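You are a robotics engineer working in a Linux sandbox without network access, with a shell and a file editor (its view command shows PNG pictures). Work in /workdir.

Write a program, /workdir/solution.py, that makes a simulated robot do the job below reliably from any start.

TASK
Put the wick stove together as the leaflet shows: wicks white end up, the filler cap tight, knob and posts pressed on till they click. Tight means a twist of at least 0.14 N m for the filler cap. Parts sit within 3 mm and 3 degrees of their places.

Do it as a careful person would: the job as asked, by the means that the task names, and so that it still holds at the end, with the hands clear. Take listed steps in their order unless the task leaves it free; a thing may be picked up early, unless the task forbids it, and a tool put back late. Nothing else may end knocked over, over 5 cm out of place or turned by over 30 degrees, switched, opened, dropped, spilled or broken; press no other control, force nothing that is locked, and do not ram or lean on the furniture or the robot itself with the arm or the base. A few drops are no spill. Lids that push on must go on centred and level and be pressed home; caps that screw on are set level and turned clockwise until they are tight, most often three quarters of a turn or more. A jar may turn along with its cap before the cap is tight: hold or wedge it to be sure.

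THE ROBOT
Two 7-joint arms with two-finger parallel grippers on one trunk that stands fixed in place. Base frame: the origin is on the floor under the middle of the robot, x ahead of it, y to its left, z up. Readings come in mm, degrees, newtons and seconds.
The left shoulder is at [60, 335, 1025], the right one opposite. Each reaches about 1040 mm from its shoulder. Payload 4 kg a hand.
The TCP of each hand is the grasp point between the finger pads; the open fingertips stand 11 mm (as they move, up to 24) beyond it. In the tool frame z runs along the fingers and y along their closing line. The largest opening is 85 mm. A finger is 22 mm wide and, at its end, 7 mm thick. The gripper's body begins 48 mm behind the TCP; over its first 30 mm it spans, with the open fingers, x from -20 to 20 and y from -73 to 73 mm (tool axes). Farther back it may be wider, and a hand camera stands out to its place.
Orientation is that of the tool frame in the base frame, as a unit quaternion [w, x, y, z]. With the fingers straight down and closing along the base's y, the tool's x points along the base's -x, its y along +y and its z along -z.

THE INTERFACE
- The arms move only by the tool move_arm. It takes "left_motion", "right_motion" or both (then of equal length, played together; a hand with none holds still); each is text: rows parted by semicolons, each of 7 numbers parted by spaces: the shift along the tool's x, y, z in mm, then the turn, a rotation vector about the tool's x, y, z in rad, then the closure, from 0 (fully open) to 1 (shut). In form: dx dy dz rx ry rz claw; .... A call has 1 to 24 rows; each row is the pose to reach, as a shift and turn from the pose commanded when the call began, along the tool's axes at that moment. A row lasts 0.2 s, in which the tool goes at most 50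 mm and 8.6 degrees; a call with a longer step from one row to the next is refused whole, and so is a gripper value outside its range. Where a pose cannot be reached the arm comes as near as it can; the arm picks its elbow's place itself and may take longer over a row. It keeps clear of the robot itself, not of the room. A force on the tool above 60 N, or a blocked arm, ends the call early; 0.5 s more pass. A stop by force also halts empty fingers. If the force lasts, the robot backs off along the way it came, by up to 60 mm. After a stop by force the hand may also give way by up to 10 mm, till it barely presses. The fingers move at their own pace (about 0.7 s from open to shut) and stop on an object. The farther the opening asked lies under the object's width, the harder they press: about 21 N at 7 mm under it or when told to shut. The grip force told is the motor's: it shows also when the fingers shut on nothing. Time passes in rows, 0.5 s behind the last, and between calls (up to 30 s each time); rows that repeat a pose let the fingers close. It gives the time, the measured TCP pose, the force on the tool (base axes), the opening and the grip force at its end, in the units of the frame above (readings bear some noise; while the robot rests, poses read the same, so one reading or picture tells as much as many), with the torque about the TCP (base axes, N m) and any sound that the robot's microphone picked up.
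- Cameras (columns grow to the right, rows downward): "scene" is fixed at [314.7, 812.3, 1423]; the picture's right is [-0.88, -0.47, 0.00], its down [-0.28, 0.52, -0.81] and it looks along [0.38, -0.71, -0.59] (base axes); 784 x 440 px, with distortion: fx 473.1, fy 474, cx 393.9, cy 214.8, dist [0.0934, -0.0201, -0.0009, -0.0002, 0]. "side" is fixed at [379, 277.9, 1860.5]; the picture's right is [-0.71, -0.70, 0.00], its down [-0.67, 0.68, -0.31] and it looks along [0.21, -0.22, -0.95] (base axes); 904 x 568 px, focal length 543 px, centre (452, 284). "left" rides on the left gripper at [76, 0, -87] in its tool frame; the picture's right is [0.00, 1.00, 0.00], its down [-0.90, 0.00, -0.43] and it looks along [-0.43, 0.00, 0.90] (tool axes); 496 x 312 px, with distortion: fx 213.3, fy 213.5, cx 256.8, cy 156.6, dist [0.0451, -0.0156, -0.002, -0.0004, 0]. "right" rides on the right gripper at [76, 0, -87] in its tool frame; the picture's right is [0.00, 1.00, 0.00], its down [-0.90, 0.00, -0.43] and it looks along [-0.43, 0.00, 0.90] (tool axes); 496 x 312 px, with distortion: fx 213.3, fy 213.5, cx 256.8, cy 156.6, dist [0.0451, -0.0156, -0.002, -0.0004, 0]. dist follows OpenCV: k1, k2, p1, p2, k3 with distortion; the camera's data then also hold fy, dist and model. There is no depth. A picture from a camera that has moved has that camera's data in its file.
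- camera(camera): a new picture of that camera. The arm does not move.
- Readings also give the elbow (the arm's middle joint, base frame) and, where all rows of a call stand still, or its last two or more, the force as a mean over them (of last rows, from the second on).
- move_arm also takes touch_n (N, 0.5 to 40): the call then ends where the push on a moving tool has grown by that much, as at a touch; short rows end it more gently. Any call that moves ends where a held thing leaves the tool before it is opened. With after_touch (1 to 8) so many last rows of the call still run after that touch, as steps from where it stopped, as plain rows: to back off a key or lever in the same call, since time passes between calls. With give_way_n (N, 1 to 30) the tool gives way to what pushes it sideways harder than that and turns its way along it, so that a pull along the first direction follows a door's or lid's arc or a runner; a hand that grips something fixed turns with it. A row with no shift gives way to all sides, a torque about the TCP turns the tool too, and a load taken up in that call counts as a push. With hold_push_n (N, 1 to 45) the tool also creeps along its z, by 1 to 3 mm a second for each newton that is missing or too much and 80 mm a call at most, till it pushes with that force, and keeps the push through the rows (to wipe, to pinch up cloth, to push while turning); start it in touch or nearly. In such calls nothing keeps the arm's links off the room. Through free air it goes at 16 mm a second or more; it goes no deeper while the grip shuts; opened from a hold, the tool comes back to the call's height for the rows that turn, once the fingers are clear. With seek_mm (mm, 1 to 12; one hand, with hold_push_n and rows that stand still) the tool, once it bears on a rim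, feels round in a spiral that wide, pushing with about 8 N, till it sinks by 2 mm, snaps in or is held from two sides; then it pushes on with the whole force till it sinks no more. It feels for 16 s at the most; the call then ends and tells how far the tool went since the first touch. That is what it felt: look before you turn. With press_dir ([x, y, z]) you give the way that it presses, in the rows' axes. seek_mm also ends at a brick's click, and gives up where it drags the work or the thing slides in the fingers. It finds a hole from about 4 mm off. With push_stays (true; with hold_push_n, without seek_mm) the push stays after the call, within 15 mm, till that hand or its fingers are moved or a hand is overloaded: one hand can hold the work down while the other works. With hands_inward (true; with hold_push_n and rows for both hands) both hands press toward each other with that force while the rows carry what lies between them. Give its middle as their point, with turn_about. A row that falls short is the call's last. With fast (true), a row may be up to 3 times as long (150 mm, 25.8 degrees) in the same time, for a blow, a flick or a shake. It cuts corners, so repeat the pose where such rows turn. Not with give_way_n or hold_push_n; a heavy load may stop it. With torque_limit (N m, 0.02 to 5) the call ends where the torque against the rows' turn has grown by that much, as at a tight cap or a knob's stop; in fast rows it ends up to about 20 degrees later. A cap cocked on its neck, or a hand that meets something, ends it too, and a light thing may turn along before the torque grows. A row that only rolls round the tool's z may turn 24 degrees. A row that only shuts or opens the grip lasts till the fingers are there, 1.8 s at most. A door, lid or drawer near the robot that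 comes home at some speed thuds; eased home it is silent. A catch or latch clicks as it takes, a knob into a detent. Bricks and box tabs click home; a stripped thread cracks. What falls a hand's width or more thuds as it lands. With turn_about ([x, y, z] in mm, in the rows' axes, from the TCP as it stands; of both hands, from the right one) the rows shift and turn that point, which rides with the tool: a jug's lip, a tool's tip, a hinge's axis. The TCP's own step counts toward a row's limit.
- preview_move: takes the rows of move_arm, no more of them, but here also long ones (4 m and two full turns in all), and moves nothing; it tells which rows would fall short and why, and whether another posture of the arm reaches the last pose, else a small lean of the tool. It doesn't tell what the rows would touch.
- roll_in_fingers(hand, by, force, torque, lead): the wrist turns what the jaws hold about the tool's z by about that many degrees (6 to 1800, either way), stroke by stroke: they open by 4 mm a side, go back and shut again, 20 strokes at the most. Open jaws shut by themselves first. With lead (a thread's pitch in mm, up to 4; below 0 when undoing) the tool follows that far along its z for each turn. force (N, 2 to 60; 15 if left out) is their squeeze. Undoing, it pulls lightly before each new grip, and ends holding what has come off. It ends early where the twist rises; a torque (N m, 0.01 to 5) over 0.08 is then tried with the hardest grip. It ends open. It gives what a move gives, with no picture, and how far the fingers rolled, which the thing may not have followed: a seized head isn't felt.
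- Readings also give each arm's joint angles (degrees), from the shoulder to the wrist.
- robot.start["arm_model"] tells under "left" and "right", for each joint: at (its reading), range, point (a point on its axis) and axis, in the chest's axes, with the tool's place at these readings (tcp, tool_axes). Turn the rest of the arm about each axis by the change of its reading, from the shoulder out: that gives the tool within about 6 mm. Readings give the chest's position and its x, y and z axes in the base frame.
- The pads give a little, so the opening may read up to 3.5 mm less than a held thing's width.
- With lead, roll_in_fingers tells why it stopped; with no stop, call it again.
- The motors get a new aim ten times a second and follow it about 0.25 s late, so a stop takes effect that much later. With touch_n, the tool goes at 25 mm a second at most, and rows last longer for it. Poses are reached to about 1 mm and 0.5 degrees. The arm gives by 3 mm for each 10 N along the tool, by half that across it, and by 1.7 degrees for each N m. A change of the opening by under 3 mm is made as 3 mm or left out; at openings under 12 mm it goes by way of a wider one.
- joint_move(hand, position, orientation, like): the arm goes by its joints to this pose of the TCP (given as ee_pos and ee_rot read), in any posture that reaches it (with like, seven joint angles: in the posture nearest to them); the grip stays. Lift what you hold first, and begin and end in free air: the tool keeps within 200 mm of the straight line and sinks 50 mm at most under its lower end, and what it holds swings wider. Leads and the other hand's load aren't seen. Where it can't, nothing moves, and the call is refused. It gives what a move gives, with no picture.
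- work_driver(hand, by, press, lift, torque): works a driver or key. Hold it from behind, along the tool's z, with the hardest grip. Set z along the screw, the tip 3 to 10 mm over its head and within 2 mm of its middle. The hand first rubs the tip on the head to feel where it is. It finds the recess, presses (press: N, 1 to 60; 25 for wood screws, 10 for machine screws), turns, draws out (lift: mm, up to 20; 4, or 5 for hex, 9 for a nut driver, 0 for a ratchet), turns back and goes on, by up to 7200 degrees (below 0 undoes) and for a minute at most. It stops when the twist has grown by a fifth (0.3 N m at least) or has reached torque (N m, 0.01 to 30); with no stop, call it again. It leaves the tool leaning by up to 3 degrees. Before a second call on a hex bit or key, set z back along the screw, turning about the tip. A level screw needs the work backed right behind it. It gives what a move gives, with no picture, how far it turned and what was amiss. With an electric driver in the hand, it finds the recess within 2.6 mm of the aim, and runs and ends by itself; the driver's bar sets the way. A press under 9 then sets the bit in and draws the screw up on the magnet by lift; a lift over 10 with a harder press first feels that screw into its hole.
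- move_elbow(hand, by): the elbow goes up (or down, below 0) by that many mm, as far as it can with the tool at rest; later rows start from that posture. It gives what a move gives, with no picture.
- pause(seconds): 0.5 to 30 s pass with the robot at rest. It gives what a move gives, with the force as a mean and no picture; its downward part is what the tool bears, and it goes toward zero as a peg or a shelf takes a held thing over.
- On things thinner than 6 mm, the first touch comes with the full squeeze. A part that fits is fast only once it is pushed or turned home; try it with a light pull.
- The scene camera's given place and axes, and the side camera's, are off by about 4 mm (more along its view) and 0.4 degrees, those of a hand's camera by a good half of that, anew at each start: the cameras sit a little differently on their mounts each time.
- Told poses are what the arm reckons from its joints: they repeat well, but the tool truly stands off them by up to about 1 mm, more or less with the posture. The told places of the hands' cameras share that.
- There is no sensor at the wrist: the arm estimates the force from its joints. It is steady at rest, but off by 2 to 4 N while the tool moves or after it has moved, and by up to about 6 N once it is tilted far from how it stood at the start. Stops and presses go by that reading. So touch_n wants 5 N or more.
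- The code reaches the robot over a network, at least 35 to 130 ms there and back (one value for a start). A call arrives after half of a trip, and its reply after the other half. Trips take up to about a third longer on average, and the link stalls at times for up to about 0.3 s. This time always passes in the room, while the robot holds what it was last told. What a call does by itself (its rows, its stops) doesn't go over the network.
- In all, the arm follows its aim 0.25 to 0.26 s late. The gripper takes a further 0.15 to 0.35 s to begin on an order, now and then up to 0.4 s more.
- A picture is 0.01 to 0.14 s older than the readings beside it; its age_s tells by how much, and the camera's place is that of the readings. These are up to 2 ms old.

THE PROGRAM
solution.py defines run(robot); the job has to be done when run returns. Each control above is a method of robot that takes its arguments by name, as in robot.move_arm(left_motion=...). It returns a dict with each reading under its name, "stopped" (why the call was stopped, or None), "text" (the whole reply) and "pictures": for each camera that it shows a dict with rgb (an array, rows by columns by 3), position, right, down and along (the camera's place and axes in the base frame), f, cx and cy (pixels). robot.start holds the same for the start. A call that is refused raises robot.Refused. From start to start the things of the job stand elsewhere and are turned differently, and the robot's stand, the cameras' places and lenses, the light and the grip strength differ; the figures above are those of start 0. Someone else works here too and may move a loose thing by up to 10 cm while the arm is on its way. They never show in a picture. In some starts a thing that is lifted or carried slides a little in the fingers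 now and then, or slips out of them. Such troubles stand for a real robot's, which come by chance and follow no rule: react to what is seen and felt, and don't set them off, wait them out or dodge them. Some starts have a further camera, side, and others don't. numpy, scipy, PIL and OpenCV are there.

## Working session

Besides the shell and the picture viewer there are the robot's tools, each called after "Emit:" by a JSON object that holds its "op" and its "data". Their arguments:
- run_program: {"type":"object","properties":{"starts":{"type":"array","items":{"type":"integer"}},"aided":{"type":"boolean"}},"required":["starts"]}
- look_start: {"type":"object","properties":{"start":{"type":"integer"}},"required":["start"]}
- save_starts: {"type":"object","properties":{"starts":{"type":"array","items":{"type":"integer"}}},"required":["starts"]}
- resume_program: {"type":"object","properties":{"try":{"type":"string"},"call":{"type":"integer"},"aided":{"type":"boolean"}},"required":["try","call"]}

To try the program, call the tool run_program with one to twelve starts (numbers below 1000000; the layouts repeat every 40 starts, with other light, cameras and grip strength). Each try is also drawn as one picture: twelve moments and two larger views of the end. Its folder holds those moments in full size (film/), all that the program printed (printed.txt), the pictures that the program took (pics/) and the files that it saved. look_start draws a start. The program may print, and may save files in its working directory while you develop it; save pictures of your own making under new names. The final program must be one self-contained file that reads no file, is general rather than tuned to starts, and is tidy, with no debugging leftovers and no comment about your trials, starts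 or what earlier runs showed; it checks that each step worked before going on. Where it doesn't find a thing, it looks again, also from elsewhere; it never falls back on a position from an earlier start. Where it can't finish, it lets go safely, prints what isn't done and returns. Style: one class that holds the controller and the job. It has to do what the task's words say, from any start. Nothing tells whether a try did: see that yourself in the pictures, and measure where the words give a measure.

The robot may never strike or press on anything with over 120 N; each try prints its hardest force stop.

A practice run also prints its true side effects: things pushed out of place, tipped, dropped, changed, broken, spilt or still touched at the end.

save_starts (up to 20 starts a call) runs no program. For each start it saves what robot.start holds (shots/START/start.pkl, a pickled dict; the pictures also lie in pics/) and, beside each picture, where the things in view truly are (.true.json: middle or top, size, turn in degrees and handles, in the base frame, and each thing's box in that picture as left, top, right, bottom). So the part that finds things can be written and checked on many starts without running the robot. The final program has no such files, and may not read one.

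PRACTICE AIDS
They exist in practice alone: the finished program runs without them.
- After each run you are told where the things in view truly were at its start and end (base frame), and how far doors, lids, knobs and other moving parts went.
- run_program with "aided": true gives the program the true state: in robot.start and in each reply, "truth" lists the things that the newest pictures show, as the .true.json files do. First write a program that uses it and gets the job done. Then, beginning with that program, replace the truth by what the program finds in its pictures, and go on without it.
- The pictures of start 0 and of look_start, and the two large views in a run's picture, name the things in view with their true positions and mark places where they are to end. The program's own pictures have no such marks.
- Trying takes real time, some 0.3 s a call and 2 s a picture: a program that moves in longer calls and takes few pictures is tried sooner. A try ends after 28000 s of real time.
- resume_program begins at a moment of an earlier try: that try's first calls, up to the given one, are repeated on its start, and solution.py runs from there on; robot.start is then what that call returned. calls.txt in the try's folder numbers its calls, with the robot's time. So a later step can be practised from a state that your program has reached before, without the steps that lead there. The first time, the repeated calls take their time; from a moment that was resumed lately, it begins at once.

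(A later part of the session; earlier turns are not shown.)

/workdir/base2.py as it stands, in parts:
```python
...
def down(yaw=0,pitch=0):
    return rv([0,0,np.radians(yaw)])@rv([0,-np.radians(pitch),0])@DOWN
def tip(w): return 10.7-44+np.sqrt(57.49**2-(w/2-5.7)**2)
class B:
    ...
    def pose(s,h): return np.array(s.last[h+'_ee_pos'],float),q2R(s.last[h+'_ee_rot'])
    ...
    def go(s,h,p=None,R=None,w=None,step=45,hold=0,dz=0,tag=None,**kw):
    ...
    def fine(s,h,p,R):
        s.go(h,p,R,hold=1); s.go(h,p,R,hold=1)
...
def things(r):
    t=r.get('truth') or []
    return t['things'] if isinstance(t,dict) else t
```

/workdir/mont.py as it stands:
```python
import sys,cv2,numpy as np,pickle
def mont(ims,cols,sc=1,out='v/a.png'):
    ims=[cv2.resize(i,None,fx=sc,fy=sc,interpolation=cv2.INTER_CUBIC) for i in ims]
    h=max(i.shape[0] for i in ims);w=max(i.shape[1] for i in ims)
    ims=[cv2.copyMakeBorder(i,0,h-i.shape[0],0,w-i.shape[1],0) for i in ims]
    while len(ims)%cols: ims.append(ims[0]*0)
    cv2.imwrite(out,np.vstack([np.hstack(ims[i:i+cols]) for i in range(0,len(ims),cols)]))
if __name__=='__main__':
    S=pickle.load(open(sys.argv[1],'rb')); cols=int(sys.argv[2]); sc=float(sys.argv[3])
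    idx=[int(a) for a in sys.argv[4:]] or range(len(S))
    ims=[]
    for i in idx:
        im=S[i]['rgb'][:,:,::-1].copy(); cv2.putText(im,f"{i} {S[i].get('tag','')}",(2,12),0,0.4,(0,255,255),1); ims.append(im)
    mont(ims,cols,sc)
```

```bash
cd /workdir; cut -c1-170 runs/012_start10/printed.txt | head -30;  python3 mont.py runs/012_start10/shots.pkl 4 0.8
```

```text
   pan [615.0, 261.0, 752.0] 0 -16.0 [742.0, 762.0] None
spread l t 17.2 [614.7, 261.0, 768.2] F [-1.6, 0.0, 2.1] M [-0.04, -0.08, -0.05] w 58.5 0.0 J7 -70.5 []
pause l t 18.8 [614.6, 261.0, 768.2] F [-1.2, -0.1, 2.2] M [-0.05, -0.1, -0.02] w 58.8 0.0 J7 -70.5 []
lift l t 20.6 [614.8, 260.9, 777.1] F [-0.3, 0.5, -2.3] M [-0.02, 0.05, -0.1] w 57.6 0.1 J7 -70.7 []
   pan [615.0, 262.0, 752.0] 0 -16.0 [742.0, 762.0] None
lift l t 22.2 [614.7, 260.8, 792.2] F [-1.5, -1.0, -2.5] M [0.18, -0.24, -0.1] w 60.9 0.0 J7 -70.9 []
   pan [615.0, 262.0, 768.0] 0 -16.0 [758.0, 778.0] None
lift l t 24.1 [614.8, 261.2, 817.2] F [-2.0, -0.4, -3.7] M [-0.1, -0.39, -0.05] w 60.9 0.0 J7 -71.2 []
   pan [615.0, 262.0, 793.0] 0 -16.0 [782.0, 803.0] None
pause l t 26.9 [614.6, 261.2, 816.7] F [-2.2, -0.5, -3.6] M [-0.1, -0.42, -0.06] w 60.9 0.0 J7 -71.2 []
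   pan [615.0, 262.0, 792.0] 0 -16.0 [782.0, 802.0] None
side l t 28.1 [614.0, 320.5, 816.4] F [-1.4, 1.0, -1.6] M [-0.16, -0.27, -0.1] w 60.9 0.1 J7 -65.0 []
side l t 29.1 [614.9, 261.6, 816.8] F [-2.1, 0.2, -3.1] M [-0.04, -0.33, -0.05] w 60.9 0.1 J7 -71.2 []
   pan [616.0, 263.0, 792.0] 0 -16.0 [782.0, 803.0] None
down l t 32.6 [616.4, 261.0, 775.2] F [-3.4, -1.2, 11.6] M [0.21, 0.14, 0.02] w 58.0 1.3 J7 -70.5 []
   pan [615.0, 262.0, 752.0] 0 -16.0 [742.0, 762.0] None
grip l t 45.2 [574.8, 274.2, 768.5] F [-2.7, -0.4, 1.2] M [-0.09, -0.46, -0.02] w 4.1 36.7 J7 3.3 []
pause l t 46.8 [574.9, 274.2, 768.2] F [-0.6, -1.7, 1.2] M [0.01, -0.37, 0.03] w 4.1 36.4 J7 3.3 []
lift l t 47.9 [574.2, 274.0, 778.4] F [-1.7, -1.2, -2.9] M [0.3, -0.09, -0.08] w 4.1 37.3 J7 3.4 []
   pan [615.0, 263.0, 762.0] 0 -16.0 [752.0, 773.0] None
lift l t 49.3 [573.7, 273.8, 792.9] F [-2.4, -0.7, -3.3] M [0.12, -0.2, -0.09] w 4.1 36.6 J7 3.6 []
   pan [614.0, 262.0, 777.0] 0 -16.0 [767.0, 787.0] None
lift l t 51.0 [573.9, 273.4, 818.9] F [-2.3, -0.2, -3.2] M [0.02, -0.13, -0.16] w 4.1 36.4 J7 3.9 []
   pan [615.0, 262.0, 803.0] 0 -16.0 [792.0, 813.0] None
pause l t 53.7 [573.9, 273.6, 818.2] F [-2.4, -0.1, -3.2] M [-0.01, -0.14, -0.16] w 4.1 36.6 J7 3.9 []
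   pan [614.0, 262.0, 802.0] 0 -16.0 [792.0, 812.0] None
down l t 56.6 [574.2, 274.3, 768.2] F [-4.3, -0.3, -2.3] M [0.05, -0.45, 0.04] w 4.1 36.7 J7 3.6 []
   pan [616.0, 262.0, 752.0] 0 -16.0 [742.0, 762.0] None
grip l t 66.0 [582.5, 271.2, 767.9] F [-1.8, 0.3, 1.2] M [0.02, -0.29, 0.04] w 4.1 36.6 J7 3.5 []
pause l t 67.6 [582.5, 271.2, 767.9] F [-1.8, 0.3, 1.4] M [0.01, -0.27, 0.03] w 4.1 37.1 J7 3.5 []
```

View /workdir/v/a.png

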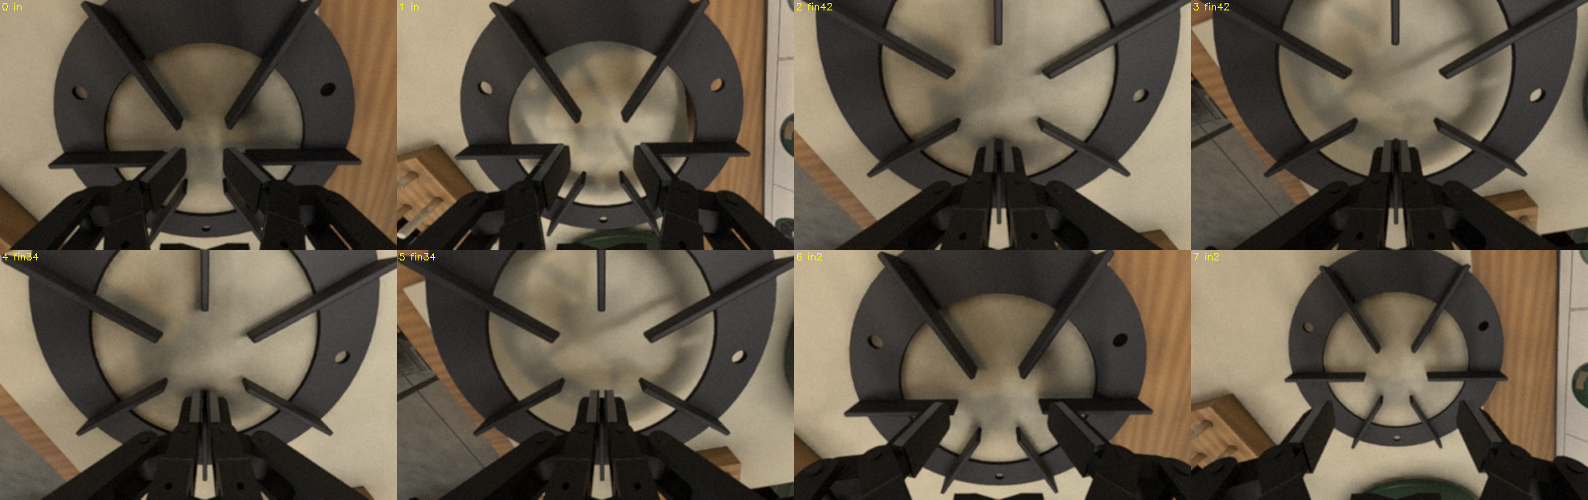

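```bash
cd /workdir; cat base2.py > solution.py; cat >> solution.py <<'EOF'
def run(robot):
    import sys,io
    out=open('log.txt','w'); sys.stdout=out
    b=B(robot); T=things(robot.start); Z=742
    b.go('right',[380,-380,1100],down(-90)); 
    b.go('left',[400,380,1050],down(120))
    h='left'
    def where(name='pan support',near=None):
        r=robot.camera(camera='scene'); p,R=b.pose(h); t=min([t for t in things(r) if t['name']==name],key=lambda t:np.linalg.norm(np.array(t['centre'])-p))
        print('   ',name[:5],b.last['t'],'rel',(np.array(t['centre'])-p).round(1),'tilt',t['tilt'],'yaw',t['yaw'],'w',b.last[h+'_grip_width'],b.last[h+'_finger_force'])
        return np.array(t['centre'][:2]),(t['yaw']+30)%60+150
    for pitch in (30,0,30):
        c,fin=where(); u=np.array([np.cos(np.radians(fin)),np.sin(np.radians(fin))])
        R=down(fin,-pitch); q=np.r_[c+(38 if pitch==0 else 34)*u,Z+2+9*np.sin(np.radians(pitch))]-R[:,2]*tip(4)
        b.go(h,q+[0,0,150],R,w=20); b.fine(h,q+[0,0,40],R); b.go(h,q,R,step=20)
        b.go(h,w=0,hold=3,tag=f'grip {pitch}'); where()
        for dz in (15,40):
            b.go(h,dz=dz,step=10); where()
        p,_=b.pose(h)
        for k in range(2):
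            b.go(h,p+[-60,0,100],R,step=25); where(); b.go(h,p,R,step=25); where()
        b.go(h,q+[0,0,3],R,step=5,touch_n=6); b.go(h,w=20,hold=2); b.go(h,dz=80)
    R=down(90); W=sorted([np.array(t['centre'][:2]) for t in T if t['name']=='stove wick'],key=lambda w:(w[1],w[0]))
    for c in W[:6]:
        b.go(h,[*c,900],R,w=22); b.fine(h,[*c,850],R); q=np.array([*c,Z+44+tip(8)])
        b.go(h,q,R,step=20); b.go(h,w=0,hold=2); where('stove wick'); b.go(h,dz=160); where('stove wick')
        b.go(h,q+[60,-120,200],R); where('stove wick'); b.fine(h,q+[0,0,40],R); where('stove wick')
        b.go(h,q+[0,0,5],R,step=5,touch_n=6); b.go(h,w=20,hold=2); b.go(h,dz=80)
    out.close(); sys.stdout=sys.__stdout__
EOF
```

```text
(no output)
```

Emit:
{"op": "run_program", "data": {"starts": [1,14,18,22,26,29], "aided": true}}

```text
start 1: the program ran to its end; ended at 171 s after 164 calls; force stops 0; side effects: none; picture: runs/013_start1/film.png
truly, at the start (base frame, mm): stove wick middle [434.0, 270.0, 774.0], turned -90.0 degrees; stove wick middle [434.0, 234.0, 774.0], turned -90.0 degrees; stove wick middle [434.0, 198.0, 774.0], turned -90.0 degrees; stove wick middle [434.0, 162.0, 774.0], turned -90.0 degrees; stove wick middle [474.0, 270.0, 774.0], turned -90.0 degrees; stove wick middle [474.0, 234.0, 774.0], turned -90.0 degrees; stove wick middle [474.0, 198.0, 774.0], turned -90.0 degrees; stove wick middle [474.0, 162.0, 774.0], turned -90.0 degrees; inner chimney middle [446.0, -44.0, 784.0], turned 94.0 degrees; outer chimney middle [621.0, -219.0, 787.0], turned 115.0 degrees; heat shield middle [649.0, -398.0, 794.0], turned 12.0 degrees; flame spreader middle [492.0, -446.0, 755.0], turned 140.0 degrees; pan support middle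 [668.0, 243.0, 752.0], turned 111.0 degrees; filler cap middle [404.0, 408.0, 750.0], turned -47.0 degrees; wick knob middle [456.0, 52.0, 750.0], turned -168.0 degrees; support post middle [554.0, -330.0, 824.0], turned -90.0 degrees
truly, at the end (base frame, mm): stove wick middle [434.0, 270.0, 774.0], turned -90.0 degrees; stove wick middle [434.0, 234.0, 774.0], turned -90.0 degrees; stove wick middle [434.0, 198.0, 774.0], turned -90.0 degrees; stove wick middle [434.0, 162.0, 774.0], turned -91.0 degrees; stove wick middle [474.0, 270.0, 774.0], turned -90.0 degrees; stove wick middle [474.0, 233.0, 774.0], turned -89.0 degrees; stove wick middle [475.0, 198.0, 774.0], turned -115.0 degrees; stove wick middle [474.0, 161.0, 774.0], turned -107.0 degrees; inner chimney middle [446.0, -44.0, 784.0], turned 94.0 degrees; outer chimney middle [621.0, -219.0, 787.0], turned 115.0 degrees; heat shield middle [649.0, -398.0, 794.0], turned 12.0 degrees; flame spreader middle [492.0, -446.0, 755.0], turned 140.0 degrees; pan support middle [668.0, 243.0, 752.0], turned 111.0 degrees; filler cap middle [404.0, 408.0, 750.0], turned -47.0 degrees; wick knob middle [456.0, 52.0, 750.0], turned -168.0 degrees; support post middle [554.0, -330.0, 824.0], turned -90.0 degrees

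start 14: the program ran to its end; ended at 176 s after 164 calls; force stops 0; side effects: none; picture: runs/013_start14/film.png
truly, at the start (base frame, mm): stove wick middle [434.0, 270.0, 774.0], turned -90.0 degrees; stove wick middle [434.0, 234.0, 774.0], turned -90.0 degrees; stove wick middle [434.0, 198.0, 774.0], turned -90.0 degrees; stove wick middle [434.0, 162.0, 774.0], turned -90.0 degrees; stove wick middle [474.0, 270.0, 774.0], turned -90.0 degrees; stove wick middle [474.0, 234.0, 774.0], turned -90.0 degrees; stove wick middle [474.0, 198.0, 774.0], turned -90.0 degrees; stove wick middle [474.0, 162.0, 774.0], turned -90.0 degrees; inner chimney middle [462.0, -223.0, 784.0], turned 85.0 degrees; outer chimney middle [649.0, -204.0, 787.0], turned -95.0 degrees; heat shield middle [656.0, -383.0, 794.0], turned 160.0 degrees; flame spreader middle [405.0, -387.0, 755.0], turned -17.0 degrees; pan support middle [647.0, 283.0, 752.0], turned -32.0 degrees; filler cap middle [403.0, 372.0, 750.0], turned -136.0 degrees; wick knob middle [377.0, -299.0, 744.0], turned 20.0 degrees; support post middle [554.0, -330.0, 824.0], turned -90.0 degrees
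truly, at the end (base frame, mm): stove wick middle [434.0, 270.0, 774.0], turned -90.0 degrees; stove wick middle [434.0, 234.0, 774.0], turned -92.0 degrees; stove wick middle [435.0, 198.0, 774.0], turned -91.0 degrees; stove wick middle [434.0, 162.0, 774.0], turned -89.0 degrees; stove wick middle [474.0, 270.0, 774.0], turned -90.0 degrees; stove wick middle [474.0, 234.0, 774.0], turned -89.0 degrees; stove wick middle [474.0, 197.0, 774.0], turned -89.0 degrees; stove wick middle [474.0, 162.0, 774.0], turned -91.0 degrees; inner chimney middle [462.0, -223.0, 784.0], turned 85.0 degrees; outer chimney middle [649.0, -204.0, 787.0], turned -95.0 degrees; heat shield middle [656.0, -383.0, 794.0], turned 160.0 degrees; flame spreader middle [405.0, -387.0, 755.0], turned -17.0 degrees; pan support middle [645.0, 283.0, 752.0], turned -32.0 degrees; filler cap middle [403.0, 372.0, 750.0], turned -136.0 degrees; wick knob middle [377.0, -299.0, 744.0], turned 20.0 degrees; support post middle [554.0, -330.0, 824.0], turned -90.0 degrees

start 18: the program ran to its end; ended at 176 s after 164 calls; force stops 0; side effects: none; picture: runs/013_start18/film.png
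truly, at the start (base frame, mm): stove wick middle [384.0, 270.0, 774.0], turned -90.0 degrees; stove wick middle [384.0, 234.0, 774.0], turned -90.0 degrees; stove wick middle [384.0, 198.0, 774.0], turned -90.0 degrees; stove wick middle [384.0, 162.0, 774.0], turned -90.0 degrees; stove wick middle [424.0, 270.0, 774.0], turned -90.0 degrees; stove wick middle [424.0, 234.0, 774.0], turned -90.0 degrees; stove wick middle [424.0, 198.0, 774.0], turned -90.0 degrees; stove wick middle [424.0, 162.0, 774.0], turned -90.0 degrees; inner chimney middle [379.0, -53.0, 784.0], turned 133.0 degrees; outer chimney middle [732.0, -217.0, 782.0], turned -108.0 degrees; heat shield middle [619.0, -365.0, 794.0], turned -90.0 degrees; flame spreader middle [397.0, -418.0, 755.0], turned 47.0 degrees; pan support middle [579.0, 255.0, 752.0], turned -90.0 degrees; filler cap middle [412.0, 408.0, 750.0], turned 92.0 degrees; wick knob middle [343.0, -239.0, 750.0], turned 101.0 degrees; support post middle [504.0, -330.0, 824.0], turned -90.0 degrees
truly, at the end (base frame, mm): stove wick middle [384.0, 270.0, 774.0], turned -90.0 degrees; stove wick middle [384.0, 234.0, 774.0], turned -89.0 degrees; stove wick middle [384.0, 198.0, 774.0], turned -90.0 degrees; stove wick middle [384.0, 162.0, 774.0], turned -92.0 degrees; stove wick middle [424.0, 270.0, 774.0], turned -90.0 degrees; stove wick middle [424.0, 234.0, 774.0], turned -91.0 degrees; stove wick middle [424.0, 197.0, 774.0], turned -70.0 degrees; stove wick middle [424.0, 162.0, 774.0], turned -74.0 degrees; inner chimney middle [379.0, -53.0, 784.0], turned 133.0 degrees; outer chimney middle [732.0, -217.0, 782.0], turned -108.0 degrees; heat shield middle [619.0, -365.0, 794.0], turned -90.0 degrees;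 flame spreader middle [397.0, -418.0, 755.0], turned 47.0 degrees; pan support middle [574.0, 293.0, 752.0], turned -97.0 degrees; filler cap middle [412.0, 408.0, 750.0], turned 92.0 degrees; wick knob middle [343.0, -239.0, 750.0], turned 101.0 degrees; support post middle [504.0, -330.0, 824.0], turned -90.0 degrees

start 22: the program ran to its end; ended at 184 s after 164 calls; force stops 0; side effects: none; picture: runs/013_start22/film.png
truly, at the start (base frame, mm): stove wick middle [434.0, 270.0, 774.0], turned -90.0 degrees; stove wick middle [434.0, 234.0, 774.0], turned -90.0 degrees; stove wick middle [434.0, 198.0, 774.0], turned -90.0 degrees; stove wick middle [434.0, 162.0, 774.0], turned -90.0 degrees; stove wick middle [474.0, 270.0, 774.0], turned -90.0 degrees; stove wick middle [474.0, 234.0, 774.0], turned -90.0 degrees; stove wick middle [474.0, 198.0, 774.0], turned -90.0 degrees; stove wick middle [474.0, 162.0, 774.0], turned -90.0 degrees; inner chimney middle [443.0, -16.0, 784.0], turned -171.0 degrees; outer chimney middle [684.0, -220.0, 787.0], turned -90.0 degrees; heat shield middle [661.0, -355.0, 794.0], turned 88.0 degrees; flame spreader middle [494.0, -411.0, 755.0], turned 104.0 degrees; pan support middle [659.0, 231.0, 752.0], turned 173.0 degrees; filler cap middle [422.0, 425.0, 738.0], turned -154.0 degrees; wick knob middle [573.0, -468.0, 743.0], turned 141.0 degrees; support post middle [554.0, -330.0, 824.0], turned -90.0 degrees
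truly, at the end (base frame, mm): stove wick middle [434.0, 270.0, 774.0], turned -90.0 degrees; stove wick middle [435.0, 233.0, 774.0], turned -89.0 degrees; stove wick middle [433.0, 198.0, 774.0], turned -90.0 degrees; stove wick middle [434.0, 162.0, 774.0], turned -90.0 degrees; stove wick middle [474.0, 270.0, 774.0], turned -90.0 degrees; stove wick middle [474.0, 234.0, 774.0], turned -58.0 degrees; stove wick middle [474.0, 198.0, 774.0], turned -84.0 degrees; stove wick middle [473.0, 161.0, 774.0], turned -108.0 degrees; inner chimney middle [443.0, -16.0, 784.0], turned -171.0 degrees; outer chimney middle [684.0, -220.0, 787.0], turned -90.0 degrees; heat shield middle [661.0, -355.0, 794.0], turned 88.0 degrees; flame spreader middle [494.0, -411.0, 755.0], turned 104.0 degrees; pan support middle [630.0, 233.0, 752.0], turned 173.0 degrees; filler cap middle [422.0, 425.0, 738.0], turned -154.0 degrees; wick knob middle [573.0, -468.0, 743.0], turned 141.0 degrees; support post middle [554.0, -330.0, 824.0], turned -90.0 degrees

start 26: the program ran to its end; ended at 170 s after 164 calls; force stops 0; side effects: none; picture: runs/013_start26/film.png
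truly, at the start (base frame, mm): stove wick middle [434.0, 320.0, 774.0], turned -90.0 degrees; stove wick middle [434.0, 284.0, 774.0], turned -90.0 degrees; stove wick middle [434.0, 248.0, 774.0], turned -90.0 degrees; stove wick middle [434.0, 212.0, 774.0], turned -90.0 degrees; stove wick middle [474.0, 320.0, 774.0], turned -90.0 degrees; stove wick middle [474.0, 284.0, 774.0], turned -90.0 degrees; stove wick middle [474.0, 248.0, 774.0], turned -90.0 degrees; stove wick middle [474.0, 212.0, 774.0], turned -90.0 degrees; inner chimney middle [423.0, -286.0, 784.0], turned 169.0 degrees; outer chimney middle [684.0, -170.0, 787.0], turned -90.0 degrees; heat shield middle [669.0, -315.0, 794.0], turned -90.0 degrees; flame spreader middle [403.0, -73.0, 755.0], turned -54.0 degrees; pan support middle [629.0, 305.0, 752.0], turned -90.0 degrees; filler cap middle [434.0, 447.0, 750.0], turned -72.0 degrees; wick knob middle [532.0, -206.0, 750.0], turned 76.0 degrees; support post middle [554.0, -280.0, 824.0], turned -90.0 degrees
truly, at the end (base frame, mm): stove wick middle [434.0, 320.0, 774.0], turned -90.0 degrees; stove wick middle [434.0, 284.0, 774.0], turned -90.0 degrees; stove wick middle [434.0, 248.0, 774.0], turned -89.0 degrees; stove wick middle [435.0, 211.0, 774.0], turned -89.0 degrees; stove wick middle [474.0, 320.0, 774.0], turned -90.0 degrees; stove wick middle [474.0, 284.0, 774.0], turned -90.0 degrees; stove wick middle [474.0, 248.0, 774.0], turned -90.0 degrees; stove wick middle [474.0, 212.0, 774.0], turned -91.0 degrees; inner chimney middle [423.0, -286.0, 784.0], turned 169.0 degrees; outer chimney middle [684.0, -170.0, 787.0], turned -90.0 degrees; heat shield middle [669.0, -315.0, 794.0], turned -90.0 degrees;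 flame spreader middle [403.0, -73.0, 755.0], turned -54.0 degrees; pan support middle [629.0, 305.0, 752.0], turned -90.0 degrees; filler cap middle [434.0, 447.0, 750.0], turned -72.0 degrees; wick knob middle [532.0, -206.0, 750.0], turned 76.0 degrees; support post middle [554.0, -280.0, 824.0], turned -90.0 degrees

start 29: the program ran to its end; ended at 176 s after 164 calls; force stops 0; side effects: none; picture: runs/013_start29/film.png
truly, at the start (base frame, mm): stove wick middle [434.0, 270.0, 774.0], turned -90.0 degrees; stove wick middle [434.0, 234.0, 774.0], turned -90.0 degrees; stove wick middle [434.0, 198.0, 774.0], turned -90.0 degrees; stove wick middle [434.0, 162.0, 774.0], turned -90.0 degrees; stove wick middle [474.0, 270.0, 774.0], turned -90.0 degrees; stove wick middle [474.0, 234.0, 774.0], turned -90.0 degrees; stove wick middle [474.0, 198.0, 774.0], turned -90.0 degrees; stove wick middle [474.0, 162.0, 774.0], turned -90.0 degrees; inner chimney middle [481.0, -424.0, 784.0], turned -65.0 degrees; outer chimney middle [684.0, -220.0, 787.0], turned -90.0 degrees; heat shield middle [669.0, -365.0, 794.0], turned -90.0 degrees; flame spreader middle [567.0, -229.0, 755.0], turned -120.0 degrees; pan support middle [650.0, 298.0, 752.0], turned 98.0 degrees; filler cap middle [468.0, 433.0, 738.0], turned -27.0 degrees; wick knob middle [462.0, -72.0, 750.0], turned 105.0 degrees; support post middle [554.0, -330.0, 824.0], turned -90.0 degrees
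truly, at the end (base frame, mm): stove wick middle [434.0, 270.0, 774.0], turned -90.0 degrees; stove wick middle [434.0, 234.0, 774.0], turned -90.0 degrees; stove wick middle [434.0, 198.0, 774.0], turned -89.0 degrees; stove wick middle [434.0, 161.0, 774.0], turned -89.0 degrees; stove wick middle [474.0, 270.0, 774.0], turned -90.0 degrees; stove wick middle [474.0, 234.0, 774.0], turned -90.0 degrees; stove wick middle [474.0, 198.0, 774.0], turned -91.0 degrees; stove wick middle [474.0, 162.0, 774.0], turned -89.0 degrees; inner chimney middle [481.0, -424.0, 784.0], turned -65.0 degrees; outer chimney middle [684.0, -220.0, 787.0], turned -90.0 degrees; heat shield middle [669.0, -365.0, 794.0], turned -90.0 degrees; flame spreader middle [567.0, -229.0, 755.0], turned -120.0 degrees; pan support middle [649.0, 298.0, 752.0], turned 98.0 degrees; filler cap middle [468.0, 433.0, 738.0], turned -27.0 degrees; wick knob middle [462.0, -72.0, 750.0], turned 105.0 degrees; support post middle [554.0, -330.0, 824.0], turned -90.0 degrees
```

```bash
cd /workdir; for s in 1 14 18 22 26 29; do echo == $s; python3 - <<EOF
import re
L=open('runs/013_start$s/log.txt').read().split('\n')
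pan=[];w=[]
for l in L:
    m=re.match(r'\s+(pan s|stove) (\S+) rel \[(.*)\] tilt (\S+) yaw \S+ w (\S+) (\S+)',l)
    if m:
        r=[float(x) for x in m[3].split()]
        (pan if m[1]=='pan s' else w).append((r,m[4],m[5],m[6]))
    elif 'stopped' in l or 'heard' in l: 
        if 'changed by' not in l: print(l[:20],l[-120:])
for k in range(3): print(' pan F',pan[k*8+1][3],[f"{p[0][2]:.0f}/{p[1]}" for p in pan[k*8+1:k*8+8]])
print(' wick F',w[0][3],[' '.join(f"{p[0][2]-w[k*4][0][2]:.0f}/{p[1]}" for p in w[k*4+1:k*4+4]) for k in range(6)])
EOF
done
```

```text
== 1
 pan F 25.1 ['-18/0', '-18/0', '-17/0', '-18/0', '-18/0', '-17/0', '-17/0']
 pan F 24.9 ['-16/0', '-16/0', '-17/0', '-17/0', '-16/0', '-16/0', '-16/0']
 pan F 25.8 ['-17/0', '-17/0', '-17/0', '-18/0', '-16/0', '-17/1', '-17/0']
 wick F 27.6 ['-1/0 -0/0 0/0', '-0/0 -0/0 0/0', '-0/1 -0/0 0/0', '-0/0 1/1 0/1', '0/0 -0/0 0/0', '-1/0 0/0 -1/1']
== 14
 pan F 24.9 ['-18/0', '-18/0', '-18/0', '-18/0', '-18/0', '-18/0', '-18/0']
 pan F 24.2 ['-16/0', '-16/0', '-17/0', '-16/0', '-16/0', '-16/0', '-17/0']
 pan F 24.8 ['-17/0', '-18/0', '-17/0', '-17/1', '-17/0', '-18/0', '-19/3']
 wick F 27.4 ['-0/0 0/0 0/0', '-0/0 -0/0 0/0', '-1/0 0/0 -0/0', '0/0 0/0 -0/0', '0/0 -0/0 -0/0', '0/0 0/0 0/1']
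== 18
None l t 15.3 [540.5  24.2 J7 17.9 ['stopped in row 2 (left hand): the held thing left the tool; the commanded pose is now the measured one']
 pan F 20.9 ['-26/0', '-37/0', '-75/0', '-174/0', '-74/0', '-176/0', '-74/0']
 pan F 30.1 ['-16/0', '-17/0', '-17/0', '-16/0', '-16/0', '-16/0', '-16/0']
 pan F 29.8 ['-18/0', '-18/0', '-17/0', '-18/0', '-18/0', '-18/1', '-18/0']
 wick F 33.0 ['0/0 0/0 -0/1', '-0/0 -0/0 -0/0', '-0/0 -1/0 -0/0', '-0/0 0/0 0/0', '0/0 0/0 -1/0', '-0/0 0/0 -0/0']
== 22
None l t 66.2 [557.5 0 31.1 J7 4.1 ['stopped in row 5 (left hand): the held thing left the tool; the commanded pose is now the measured one']
 pan F 34.3 ['-18/0', '-18/0', '-18/0', '-17/0', '-18/0', '-18/0', '-17/0']
 pan F 34.3 ['-16/0', '-15/0', '-16/0', '-16/0', '-16/0', '-16/0', '-16/0']
 pan F 35.2 ['-17/0', '-17/0', '-18/0', '-163/0', '-72/0', '-173/0', '-72/0']
 wick F 37.4 ['0/0 -0/0 0/0', '-0/0 0/0 0/0', '-0/0 0/1 0/1', '0/0 0/1 1/0', '-0/0 0/0 0/0', '-0/0 1/0 0/0']
== 26
 pan F 34.8 ['-18/0', '-18/0', '-18/0', '-18/0', '-18/0', '-18/0', '-18/0']
 pan F 34.6 ['-15/0', '-15/0', '-15/0', '-15/0', '-16/0', '-15/0', '-16/0']
 pan F 34.4 ['-17/0', '-17/0', '-18/0', '-17/0', '-17/0', '-17/0', '-17/0']
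 wick F 38.3 ['-0/0 0/0 -0/0', '-0/0 0/0 0/0', '-0/0 -0/0 -0/0', '-0/0 -1/0 0/0', '0/0 -0/0 0/0', '-0/0 -0/0 0/0']
== 29
 pan F 19.9 ['-17/0', '-17/0', '-17/0', '-17/0', '-17/0', '-17/0', '-17/0']
 pan F 19.8 ['-16/0', '-16/0', '-16/0', '-16/0', '-16/0', '-16/0', '-16/1']
 pan F 20.0 ['-17/0', '-18/0', '-17/0', '-17/1', '-17/0', '-17/1', '-18/0']
 wick F 22.9 ['-1/0 1/1 1/1', '0/0 -0/0 -0/0', '0/0 0/0 0/0', '-0/0 0/0 -0/0', '-0/0 0/0 0/0', '0/0 -0/0 0/0']
```

```bash
mkdir -p /workdir/src && cd /workdir/src && cat > a_geo.py <<'EOF'
"""Put the wick stove together with two arms and their hand cameras.

Every thing is a rigid model made of tubes and boxes. The same models serve to
find the things in the pictures and to keep the hands clear of them. Lengths
are in mm, angles in degrees, and a pose is a 4 x 4 matrix in the base frame.
"""
from functools import lru_cache
from types import SimpleNamespace as Record

import cv2
import numpy as np
from numpy.linalg import inv, norm
from scipy import ndimage
from scipy.optimize import least_squares
from scipy.spatial.transform import Rotation


# ------------------------------------------------------------------ poses

def shift(x=0, y=0, z=0):
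    """Pure translation(s); the arguments broadcast."""
    v = np.stack(np.broadcast_arrays(x, y, z), -1)
    pose = np.tile(np.eye(4), v.shape[:-1] + (1, 1))
    pose[..., :3, 3] = v
    return pose


def turn(x=0, y=0, z=0):
    """Pure rotation(s) by a rotation vector; the arguments broadcast."""
    v = np.stack(np.broadcast_arrays(x, y, z), -1).astype(float)
    pose = np.tile(np.eye(4), v.shape[:-1] + (1, 1))
    matrices = Rotation.from_rotvec(v.reshape(-1, 3), degrees=True).as_matrix()
    pose[..., :3, :3] = matrices.reshape(v.shape[:-1] + (3, 3))
    return pose


def apply(pose, points):
    return points @ np.swapaxes(pose[..., :3, :3], -1, -2) + pose[..., None, :3, 3]


def unit(v):
    return v / (norm(v, axis=-1, keepdims=True) + 1e-9)


def angle(a, b):
    return np.degrees(np.arccos(np.clip((unit(a) * unit(b)).sum(-1), -1, 1)))


def rotation_vector(pose):
    return Rotation.from_matrix(pose[..., :3, :3]).as_rotvec(degrees=True)


def swing(a, b):
    """The shortest rotation(s) from direction a to direction b."""
    v = unit(np.cross(a, b) + [1e-7, 0, 0]) * angle(a, b)[..., None]
    return turn(*np.moveaxis(v, -1, 0))


def polar(radius, degrees):
    return radius * np.cos(np.radians(degrees)), radius * np.sin(np.radians(degrees))


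def grid(*axes):
    return np.stack(np.meshgrid(*axes, indexing="ij"), -1).reshape(-1, len(axes))


def span(low, high, step):
    return np.linspace(low, high, int(np.ceil((high - low) / step)) + 1)


UP = np.array([0, 0, 1.0])
DOWN = turn(y=180)      # the tool with its fingers straight down


# ------------------------------------------------------------------ solids

def tube(outer, low, high, inner=0, at=(0, 0), colour=None):
    return Record(round=True, inner=inner, outer=outer, low=low, high=high,
                  pose=shift(*at), back=shift(-at[0], -at[1]), colour=colour)


def box(xs, ys, zs, yaw=0, colour=None):
    low, high = np.sort([xs, ys, zs], axis=1).T
    return Record(round=False, low=low, high=high, pose=turn(z=yaw), back=turn(z=-yaw), colour=colour)


def skin(solid, step):
    """Points all over a solid's surface, about `step` apart."""
    if solid.round:
        rings = [(r, z) for r in span(solid.inner, solid.outer, step) for z in span(solid.low, solid.high, step)
                 if r == solid.outer or z in (solid.low, solid.high)]
        points = np.array([(*polar(r, a), z) for r, z in rings
                           for a in np.arange(0, 360, 360 / np.ceil(1 + 6.3 * r / step))])
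    else:
        points = grid(*(span(a, b, step) for a, b in zip(solid.low, solid.high)))
        points = points[((points == solid.low) | (points == solid.high)).any(1)]
    return apply(solid.pose, points)


def distance(solid, points):
    """Signed distance of points from a solid."""
    x, y, z = apply(solid.back, points).T
    if solid.round:
        r = np.hypot(x, y)
        radial = np.maximum(r - solid.outer, solid.inner - r) if solid.inner else r - solid.outer
        out = np.array([radial, np.maximum(solid.low - z, z - solid.high)])
    else:
        out = np.array([np.maximum(a - v, v - b) for v, a, b in zip((x, y, z), solid.low, solid.high)])
    return norm(np.maximum(out, 0), axis=0) + np.minimum(out.max(0), 0)


def hides(solid, points, eye, slack=0.4):
    """Whether a solid lies between points and the eye."""
    p = apply(solid.back, points)
    d = apply(solid.back, eye) - p + 1e-9
    axes = slice(2, 3) if solid.round else slice(0, 3)
    t0, t1 = ((face - p[..., axes]) / d[..., axes] for face in (solid.low + slack, solid.high - slack))
    enter, leave = np.minimum(t0, t1).max(-1).clip(0), np.maximum(t0, t1).min(-1).clip(None, 1)
    if not solid.round:
        return enter < leave
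    nearest = np.clip(-(p[..., 0] * d[..., 0] + p[..., 1] * d[..., 1]) / (d[..., 0] ** 2 + d[..., 1] ** 2),
                      enter, leave)
    r = [np.hypot(p[..., 0] + t * d[..., 0], p[..., 1] + t * d[..., 1]) for t in (nearest, enter, leave)]
    return (enter < leave) & (r[0] < solid.outer - slack) & (np.maximum(r[1], r[2]) > solid.inner + slack)
EOF
cat > c_robot.py <<'EOF'


# ------------------------------------------------------------------ the robot

HANDS = ("left", "right")
OPEN = 85.0
UPPER_ARM, FOREARM, WRIST = 420.8, 314.3, 310.0
CAMERA = shift(75.7, 0, -87) @ turn(y=-25.5) @ turn(z=90)      # nominal, in the tool frame


def fingertip(opening):
    """How far the fingertips stand beyond the TCP."""
    return np.sqrt(57.49 ** 2 - (opening / 2 - 5.7) ** 2) - 33.3


@lru_cache(maxsize=None)
def hand_model(opening):
    """The hand's solids, and points on it with the room that each one needs."""
    h, tip = opening / 2, fingertip(opening)
    fingers, bulk = [], []
    for s in (-1, 1):
        fingers += [box((-11, 11), (s * h, s * (h + 7)), (tip - 8, tip)),
                    box((-11, 11), (s * h, s * (h + 13)), (tip - 38, tip - 6))]
        bulk += [box((-18, 18), (s * (h + 2), s * (h + 32)), (tip - 55, tip - 38)),
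                 box((-16, 16), (s * (2 + 0.4 * h), s * (58 + 0.4 * h)), (-90, tip - 55))]
    bulk += [box((-20, 20), (-40, 40), (-100, -48)), box((20, 100), (-15, 15), (-115, -83)),
             box((-56, -30), (-20, 20), (-118, -82)), box((35, 82), (-47, 47), (-166, -138))]
    wrist = grid([0], [0], span(-WRIST, -135, 20))
    groups = [(skin(s, 3), 0) for s in fingers] + [(skin(s, 10), 4) for s in bulk] + [(wrist, 54)]
    return Record(solids=fingers + bulk, points=np.concatenate([p for p, _ in groups]),
                  room=np.concatenate([np.full(len(p), room) for p, room in groups]))


def arm_posture(shoulder, tools):
    """Wrist and elbow of the arm with its elbow up, for tool poses."""
    wrist = tools[..., :3, 3] - WRIST * tools[..., :3, 2]
    length = norm(wrist - shoulder, axis=-1, keepdims=True)
    out = (wrist - shoulder) / length
    along = (UPPER_ARM ** 2 - FOREARM ** 2 + length ** 2) / (2 * length)
    rise = np.sqrt(np.maximum(UPPER_ARM ** 2 - along ** 2, 0))
    return wrist, shoulder + along * out + rise * unit(UP - out * out[..., 2:])


def strain(shoulder, tools):
    """How awkward tool poses are for the arm: 0 is easy, infinite is out of reach."""
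    wrist, elbow = arm_posture(shoulder, tools)
    length, pointing = norm(wrist - shoulder, axis=-1), tools[..., :3, 2]
    bend = angle(wrist - elbow, pointing)
    roll = angle(np.cross(pointing, wrist - elbow), tools[..., :3, 1])
    cost = 0
    for value, easy, limit in ((length, 640, 722), (length, 400, 310), (bend, 92, 112), (bend, 45, 18),
                               (roll, 80, 140), (angle(pointing, -UP), 20, 62)):
        excess = np.maximum((value - easy) / (limit - easy), 0)
        cost = cost + np.where(excess > 1, np.inf, excess ** 2)
    return cost
EOF
```

```text
(no output)
```

```bash
cd /workdir/src && cat > b_models.py <<'EOF'


# ------------------------------------------------------------------ the things of the job

def model(solids, rings=(), **facts):
    points = np.concatenate([skin(s, 8) for s in solids])
    middle = (points.min(0) + points.max(0)) / 2
    return Record(solids=solids, rings=rings, points=points, middle=middle,
                  radius=norm(points - middle, axis=1).max(), height=points[:, 2].max(), **facts)


def grip(width, low, high, anchors, depth, x=0, y=0, release=None):
    """Where a part may be held: between heights low and high, `depth` behind the fingertips."""
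    return Record(width=width, low=low, high=high, anchors=anchors, depth=depth, x=x, y=y,
                  approach=width + 16, release=release or width + 8)


BOARD_THICKNESS = 12
BURNER = 106.7      # height of the burner's floor over the board
TANK = 62           # height at which wicks and posts rest
NECK, SPINDLE = (-48, 83), (-48, -83)
WICK_HOLES = [polar(38, 22.5 + 45 * k) for k in range(8)]
SOCKETS = [polar(90, a) for a in (60, 180, 300)]
WICK_STANDS = grid([20, -20], [-54, -18, 18, 54])
POST_STANDS = grid([0], [40, 0, -40])

MODELS = {
    "stove": model(
        [tube(116.4, 0, 57, colour="green"), tube(104, 57, TANK + 1), tube(43, TANK, BURNER - 4),
         tube(67.9, BURNER - 4, BURNER), tube(67.9, BURNER, 114.5, 65), tube(25.5, BURNER, 114.5),
         tube(46.6, BURNER, 111.5, 44.5), tube(10.2, TANK, 95.4, at=NECK), tube(6.6, TANK, 87, at=SPINDLE),
         tube(3, 87, 96, at=SPINDLE)] + [tube(10.65, TANK, 77, 6.5, at) for at in SOCKETS],
        [(116.4, 57), (67.9, 114.5), (25, 114.5), (10.2, 95.4, NECK), (8.6, 95.4, NECK), (6.6, 87, SPINDLE)]
        + [(5.7, BURNER, at) for at in WICK_HOLES] + [(r, 77, at) for at in SOCKETS for r in (7.8, 10.65)]),
    "wick block": model([box((-36, 36), (-70, 70), (0, 25), colour="wood")]),
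    "post block": model([box((-16, 16), (-56, 56), (0, 35), colour="wood")]),
    "knob": model(
        [tube(13, 0, 13.5, colour="red"), tube(11, 13.5, 17, colour="red")], [(13, 0), (13, 13.5), (11, 17)],
        grip=grip(26, 0, 14, [9], 7), rise=30),
    "filler cap": model(
        [tube(15, 0, 16, colour="brass")], [(15, 0), (14.5, 15.5)],
        grip=grip(30, 0, 16, [9], 7), rise=30),
    "wick": model(
        [tube(4, 0, 40, colour="steel"), tube(3.7, 40, 64, colour="cotton")], [(4, 0), (4, 40), (3.7, 64)],
        grip=grip(7.6, 25, 64, [55, 49, 43], 9, release=14), rise=62),
    "inner chimney": model(
        [tube(29, 0, 85, 27.3, colour="mesh")], [(29, 0), (29, 85), (27.3, 85), (27.3, 0)],
        grip=grip(58, 0, 85, [70], 13), rise=35),
    "flame spreader": model(
        [tube(26, 0, 6, colour="iron"), tube(29.6, 6, 8.5, colour="iron"), tube(6, 8.5, 26, colour="iron")],
        [(29.6, 8.5), (29.6, 6), (6, 26), (26, 0)],
        grip=grip(12, 10, 26, [18.5], 8), rise=25),
    "outer chimney": model(
        [tube(49, 0, 90, 47.4, colour="mesh")], [(49, 0), (49, 90), (47.4, 90), (47.4, 0)],
        grip=grip(2, 0, 90, [81, 84], 8, y=48.2, release=8), rise=118),
    "heat shield": model(
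        [tube(64, 0, 105, 62.8, colour="green")], [(64, 0), (64, 105), (62.8, 105), (62.8, 0)],
        grip=grip(2, 0, 105, [97, 100], 7, y=63.4, release=9), rise=118),
    "post": model(
        [tube(6, 0, 155, colour="steel"), tube(3, 155, 164, colour="steel")], [(6, 0), (6, 155), (3, 162)],
        grip=grip(12, 60, 155, [140], 14), rise=35),
    "pan support": model(
        [tube(103.8, 0, 3, 72.7, colour="iron")]
        + [box((30, 103), (-1.8, 1.8), (3, 20), yaw, colour="iron") for yaw in range(0, 360, 60)],
        [(103.8, 3), (72.7, 3)] + [(4.2, 3, polar(90, a)) for a in (30, 150, 270)],
        grip=grip(3.6, 3, 20, [11], 9, x=39), rise=28),
}
EOF
cd /workdir; cat > collect.py <<'EOF'

import pickle,sys
def things(r):
    t=r.get('truth') or []
    return t['things'] if isinstance(t,dict) else t
class C:
    def __init__(s,robot):
        s.r=robot; s.last=robot.start; s.shots=[]; s.w={'left':85,'right':85}
        s.sh={'left':np.array([60,335,1025.]),'right':np.array([60,-335,1025.])}
    def tool(s,h):
        T=shift(*s.last[h+'_ee_pos']); T[:3,:3]=Rotation.from_quat(np.roll(s.last[h+'_ee_rot'],-1)).as_matrix(); return T
    def params(s,h,T):
        t=swing(-UP,T[:3,2]); flat=inv(t)@T; yaw=np.degrees(np.arctan2(-flat[1,0],-flat[0,0]))
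        d=T[:3,3]-WRIST*T[:3,2]-s.sh[h]; az=np.degrees(np.arctan2(d[1],d[0])); yaw=(yaw-az)%360+az
        return np.r_[T[:3,3],yaw,(turn(z=-yaw)[:3,:3]@rotation_vector(t))[:2]]
    def go(s,h,T,w=None,hold=1,step=45,**kw):
        T0=s.tool(h); a,b=s.params(h,T0),s.params(h,T); n=int(max(1,np.ceil(norm((b-a)[:3])/step),np.ceil(norm((b-a)[3:])/7.5)))
        if w is not None: s.w[h]=w
        q=a+(b-a)*np.r_[np.arange(1,n+1)/n,[1]*hold][:,None]; P=shift(*q[:,:3].T)@turn(z=q[:,3])@turn(q[:,4],q[:,5])@DOWN
        for i in range(0,len(P),20):
            D=inv(s.tool(h))@P[i:i+20]
            s.last=s.r.move_arm(**{h+'_motion':';'.join(' '.join(f'{v:.4f}' for v in [*d[:3,3],*np.radians(rotation_vector(d)),1-s.w[h]/85]) for d in D)},**kw)
            if s.last['stopped'] or 'reach' in s.last['text']: s.log.write(str(s.last['text'][-250:])+'\n'); break
    def shot(s,h,tag):
        r=s.r.camera(camera=h); p=dict(r['pictures'][h]); p.update(tag=tag,cam=h,tool=s.tool(h),width=s.last[h+'_grip_width'],truth=things(r),joints=s.last[h+'_joint angles'],elbow=s.last[h+'_elbow']); s.shots.append(p)
    def view(s,h,X,dist,tag,unlike=None,floor=None):
        g=grid(np.arange(0,360,15),np.arange(-10,51,10),[-20,0,20]); R=turn(z=g[:,0])@turn(y=g[:,1])@turn(x=g[:,2])@DOWN
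        aim=unit(np.array([0,-0.14,1])); Cm=R@CAMERA; ray=Cm[:,:3,:3]@aim
        T=R.copy(); T[:,:3,3]=X-dist*ray-Cm[:,:3,3]
        cost=strain(s.sh[h],T)+(angle(ray,-UP)-(10 if tag=='survey' else 30))**2/400+abs(g[:,2])/100+abs((g[:,0]-180))/(100 if tag=='survey' else 900)
        if unlike is not None: cost+=np.maximum(0,50-angle(ray,unlike))**2/200
        H=hand_model(85)
        for i in np.argsort(cost):
            if np.isinf(cost[i]): return
            P=apply(T[i],H.points)
            if min((distance(o,P)-H.room).min() for o in s.obst)>20: break
        cur=s.tool(h); z=max(cur[2,3],T[i][2,3],960)
        if cur[2,3]<z: s.go(h,shift(z=z-cur[2,3])@cur,hold=0)
        s.go(h,shift(z=z-T[i][2,3])@T[i]); s.go(h,T[i]); s.shot(h,tag); return ray[i]
    def park(s,h):
        cur=s.tool(h)
        if cur[2,3]<1000: s.go(h,shift(z=1000-cur[2,3])@cur,hold=0)
        sg=1 if h=='left' else -1
        s.go(h,shift(380,sg*480,1080)@turn(z=180+sg*20)@DOWN,w=85)
def run(robot):
    s=C(robot); s.log=open('log.txt','w'); T=things(robot.start)
    O=np.mean([t['centre'] for t in T if t['name']=='stove wick'],0)[:2]-[-120,216]; S=O+[39.5,-20.5]
    s.obst=[tube(120,0,860,at=S),box((O[0]-40,O[0]),(O[1]-430,O[1]-310),(0,910)),box((0,2000),(-2000,2000),(0,810)),box((O[0]+250,2000),(-2000,2000),(0,1050))]+[tube(max(t['size'][:2])/2+30,0,t['foot_top_z'][1],at=t['centre'][:2]) for t in T]
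    for h in HANDS:
        q=Rotation.from_matrix((turn(z=180)@DOWN)[:3,:3]).as_quat()
        s.last=robot.joint_move(hand=h,position=[380,480 if h=='left' else -480,1080],orientation=list(np.roll(q,1)),like=[0,10,0,90,0,80,0]); s.log.write(str(s.last[h+'_joint angles'])+str(s.last['t'])+'\n')
    for h,sg in (('left',1),('right',-1)):
        for y in (330,110): s.view(h,np.array([S[0]-40,S[1]+sg*y,742]),390,'survey')
        r=s.view(h,np.r_[S,848],200,'stove')
        for t in T:
            n=t['name']
            if (t['centre'][1]>S[1]+100)!=(h=='left'): continue
            if n=='stove wick': continue
            X=np.array(t['centre']); d=150+max(t['size'])*0.5
            if n=='support post': X=X+[0,-40,0]
            r=s.view(h,X,d,n); s.view(h,X,d,n,r)
        if h=='left': X=np.r_[O+[-120,216],780]; r=s.view(h,X,190,'wicks'); s.view(h,X,190,'wicks',r)
        s.park(h)
    pickle.dump(dict(shots=s.shots,truth=T,O=O),open('shots.pkl','wb'))
EOF
cat src/a_geo.py src/b_models.py src/c_robot.py collect.py > solution.py; python3 -c "
import solution as s; print(len(s.hand_model(30).points), {k:len(m.points) for k,m in s.MODELS.items()}); print(s.CAMERA.round(2))"
```

```text
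2048 {'stove': 5083, 'wick block': 542, 'post block': 294, 'knob': 86, 'filler cap': 55, 'wick': 50, 'inner chimney': 334, 'flame spreader': 274, 'outer chimney': 598, 'heat shield': 882, 'post': 142, 'pan support': 1238}
[[  0.    -0.9   -0.43  75.7 ]
 [  1.     0.     0.     0.  ]
 [  0.    -0.43   0.9  -87.  ]
 [  0.     0.     0.     1.  ]]
```

Emit:
{"op": "run_program", "data": {"starts": [9], "aided": true}}

```text
start 9: the program ran to its end; ended at 119 s after 74 calls; force stops 0; side effects: none; picture: runs/014_start9/film.png
truly, at the start (base frame, mm): stove wick middle [484.0, 420.0, 774.0], turned -90.0 degrees; stove wick middle [484.0, 384.0, 774.0], turned -90.0 degrees; stove wick middle [484.0, 348.0, 774.0], turned -90.0 degrees; stove wick middle [484.0, 312.0, 774.0], turned -90.0 degrees; stove wick middle [524.0, 420.0, 774.0], turned -90.0 degrees; stove wick middle [524.0, 384.0, 774.0], turned -90.0 degrees; stove wick middle [524.0, 348.0, 774.0], turned -90.0 degrees; stove wick middle [524.0, 312.0, 774.0], turned -90.0 degrees; inner chimney middle [572.0, -91.0, 784.0], turned -139.0 degrees; outer chimney middle [829.0, -59.0, 783.0], turned -97.0 degrees; heat shield middle [719.0, -215.0, 794.0], turned -90.0 degrees; flame spreader middle [477.0, -197.0, 755.0], turned 59.0 degrees; pan support middle [666.0, 469.0, 752.0], turned 93.0 degrees; filler cap middle [427.0, 594.0, 738.0], turned 130.0 degrees; wick knob middle [426.0, -83.0, 745.0], turned -62.0 degrees; support post middle [604.0, -180.0, 824.0], turned -90.0 degrees
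truly, at the end (base frame, mm): stove wick middle [484.0, 420.0, 774.0], turned -90.0 degrees; stove wick middle [484.0, 384.0, 774.0], turned -90.0 degrees; stove wick middle [484.0, 348.0, 774.0], turned -90.0 degrees; stove wick middle [484.0, 312.0, 774.0], turned -90.0 degrees; stove wick middle [524.0, 420.0, 774.0], turned -90.0 degrees; stove wick middle [524.0, 384.0, 774.0], turned -90.0 degrees; stove wick middle [524.0, 348.0, 774.0], turned -90.0 degrees; stove wick middle [524.0, 312.0, 774.0], turned -90.0 degrees; inner chimney middle [572.0, -91.0, 784.0], turned -139.0 degrees; outer chimney middle [829.0, -59.0, 783.0], turned -97.0 degrees; heat shield middle [719.0, -215.0, 794.0], turned -90.0 degrees; flame spreader middle [477.0, -197.0, 755.0], turned 59.0 degrees; pan support middle [666.0, 469.0, 752.0], turned 93.0 degrees; filler cap middle [427.0, 594.0, 738.0], turned 130.0 degrees; wick knob middle [426.0, -83.0, 745.0], turned -62.0 degrees; support post middle [604.0, -180.0, 824.0], turned -90.0 degrees
```

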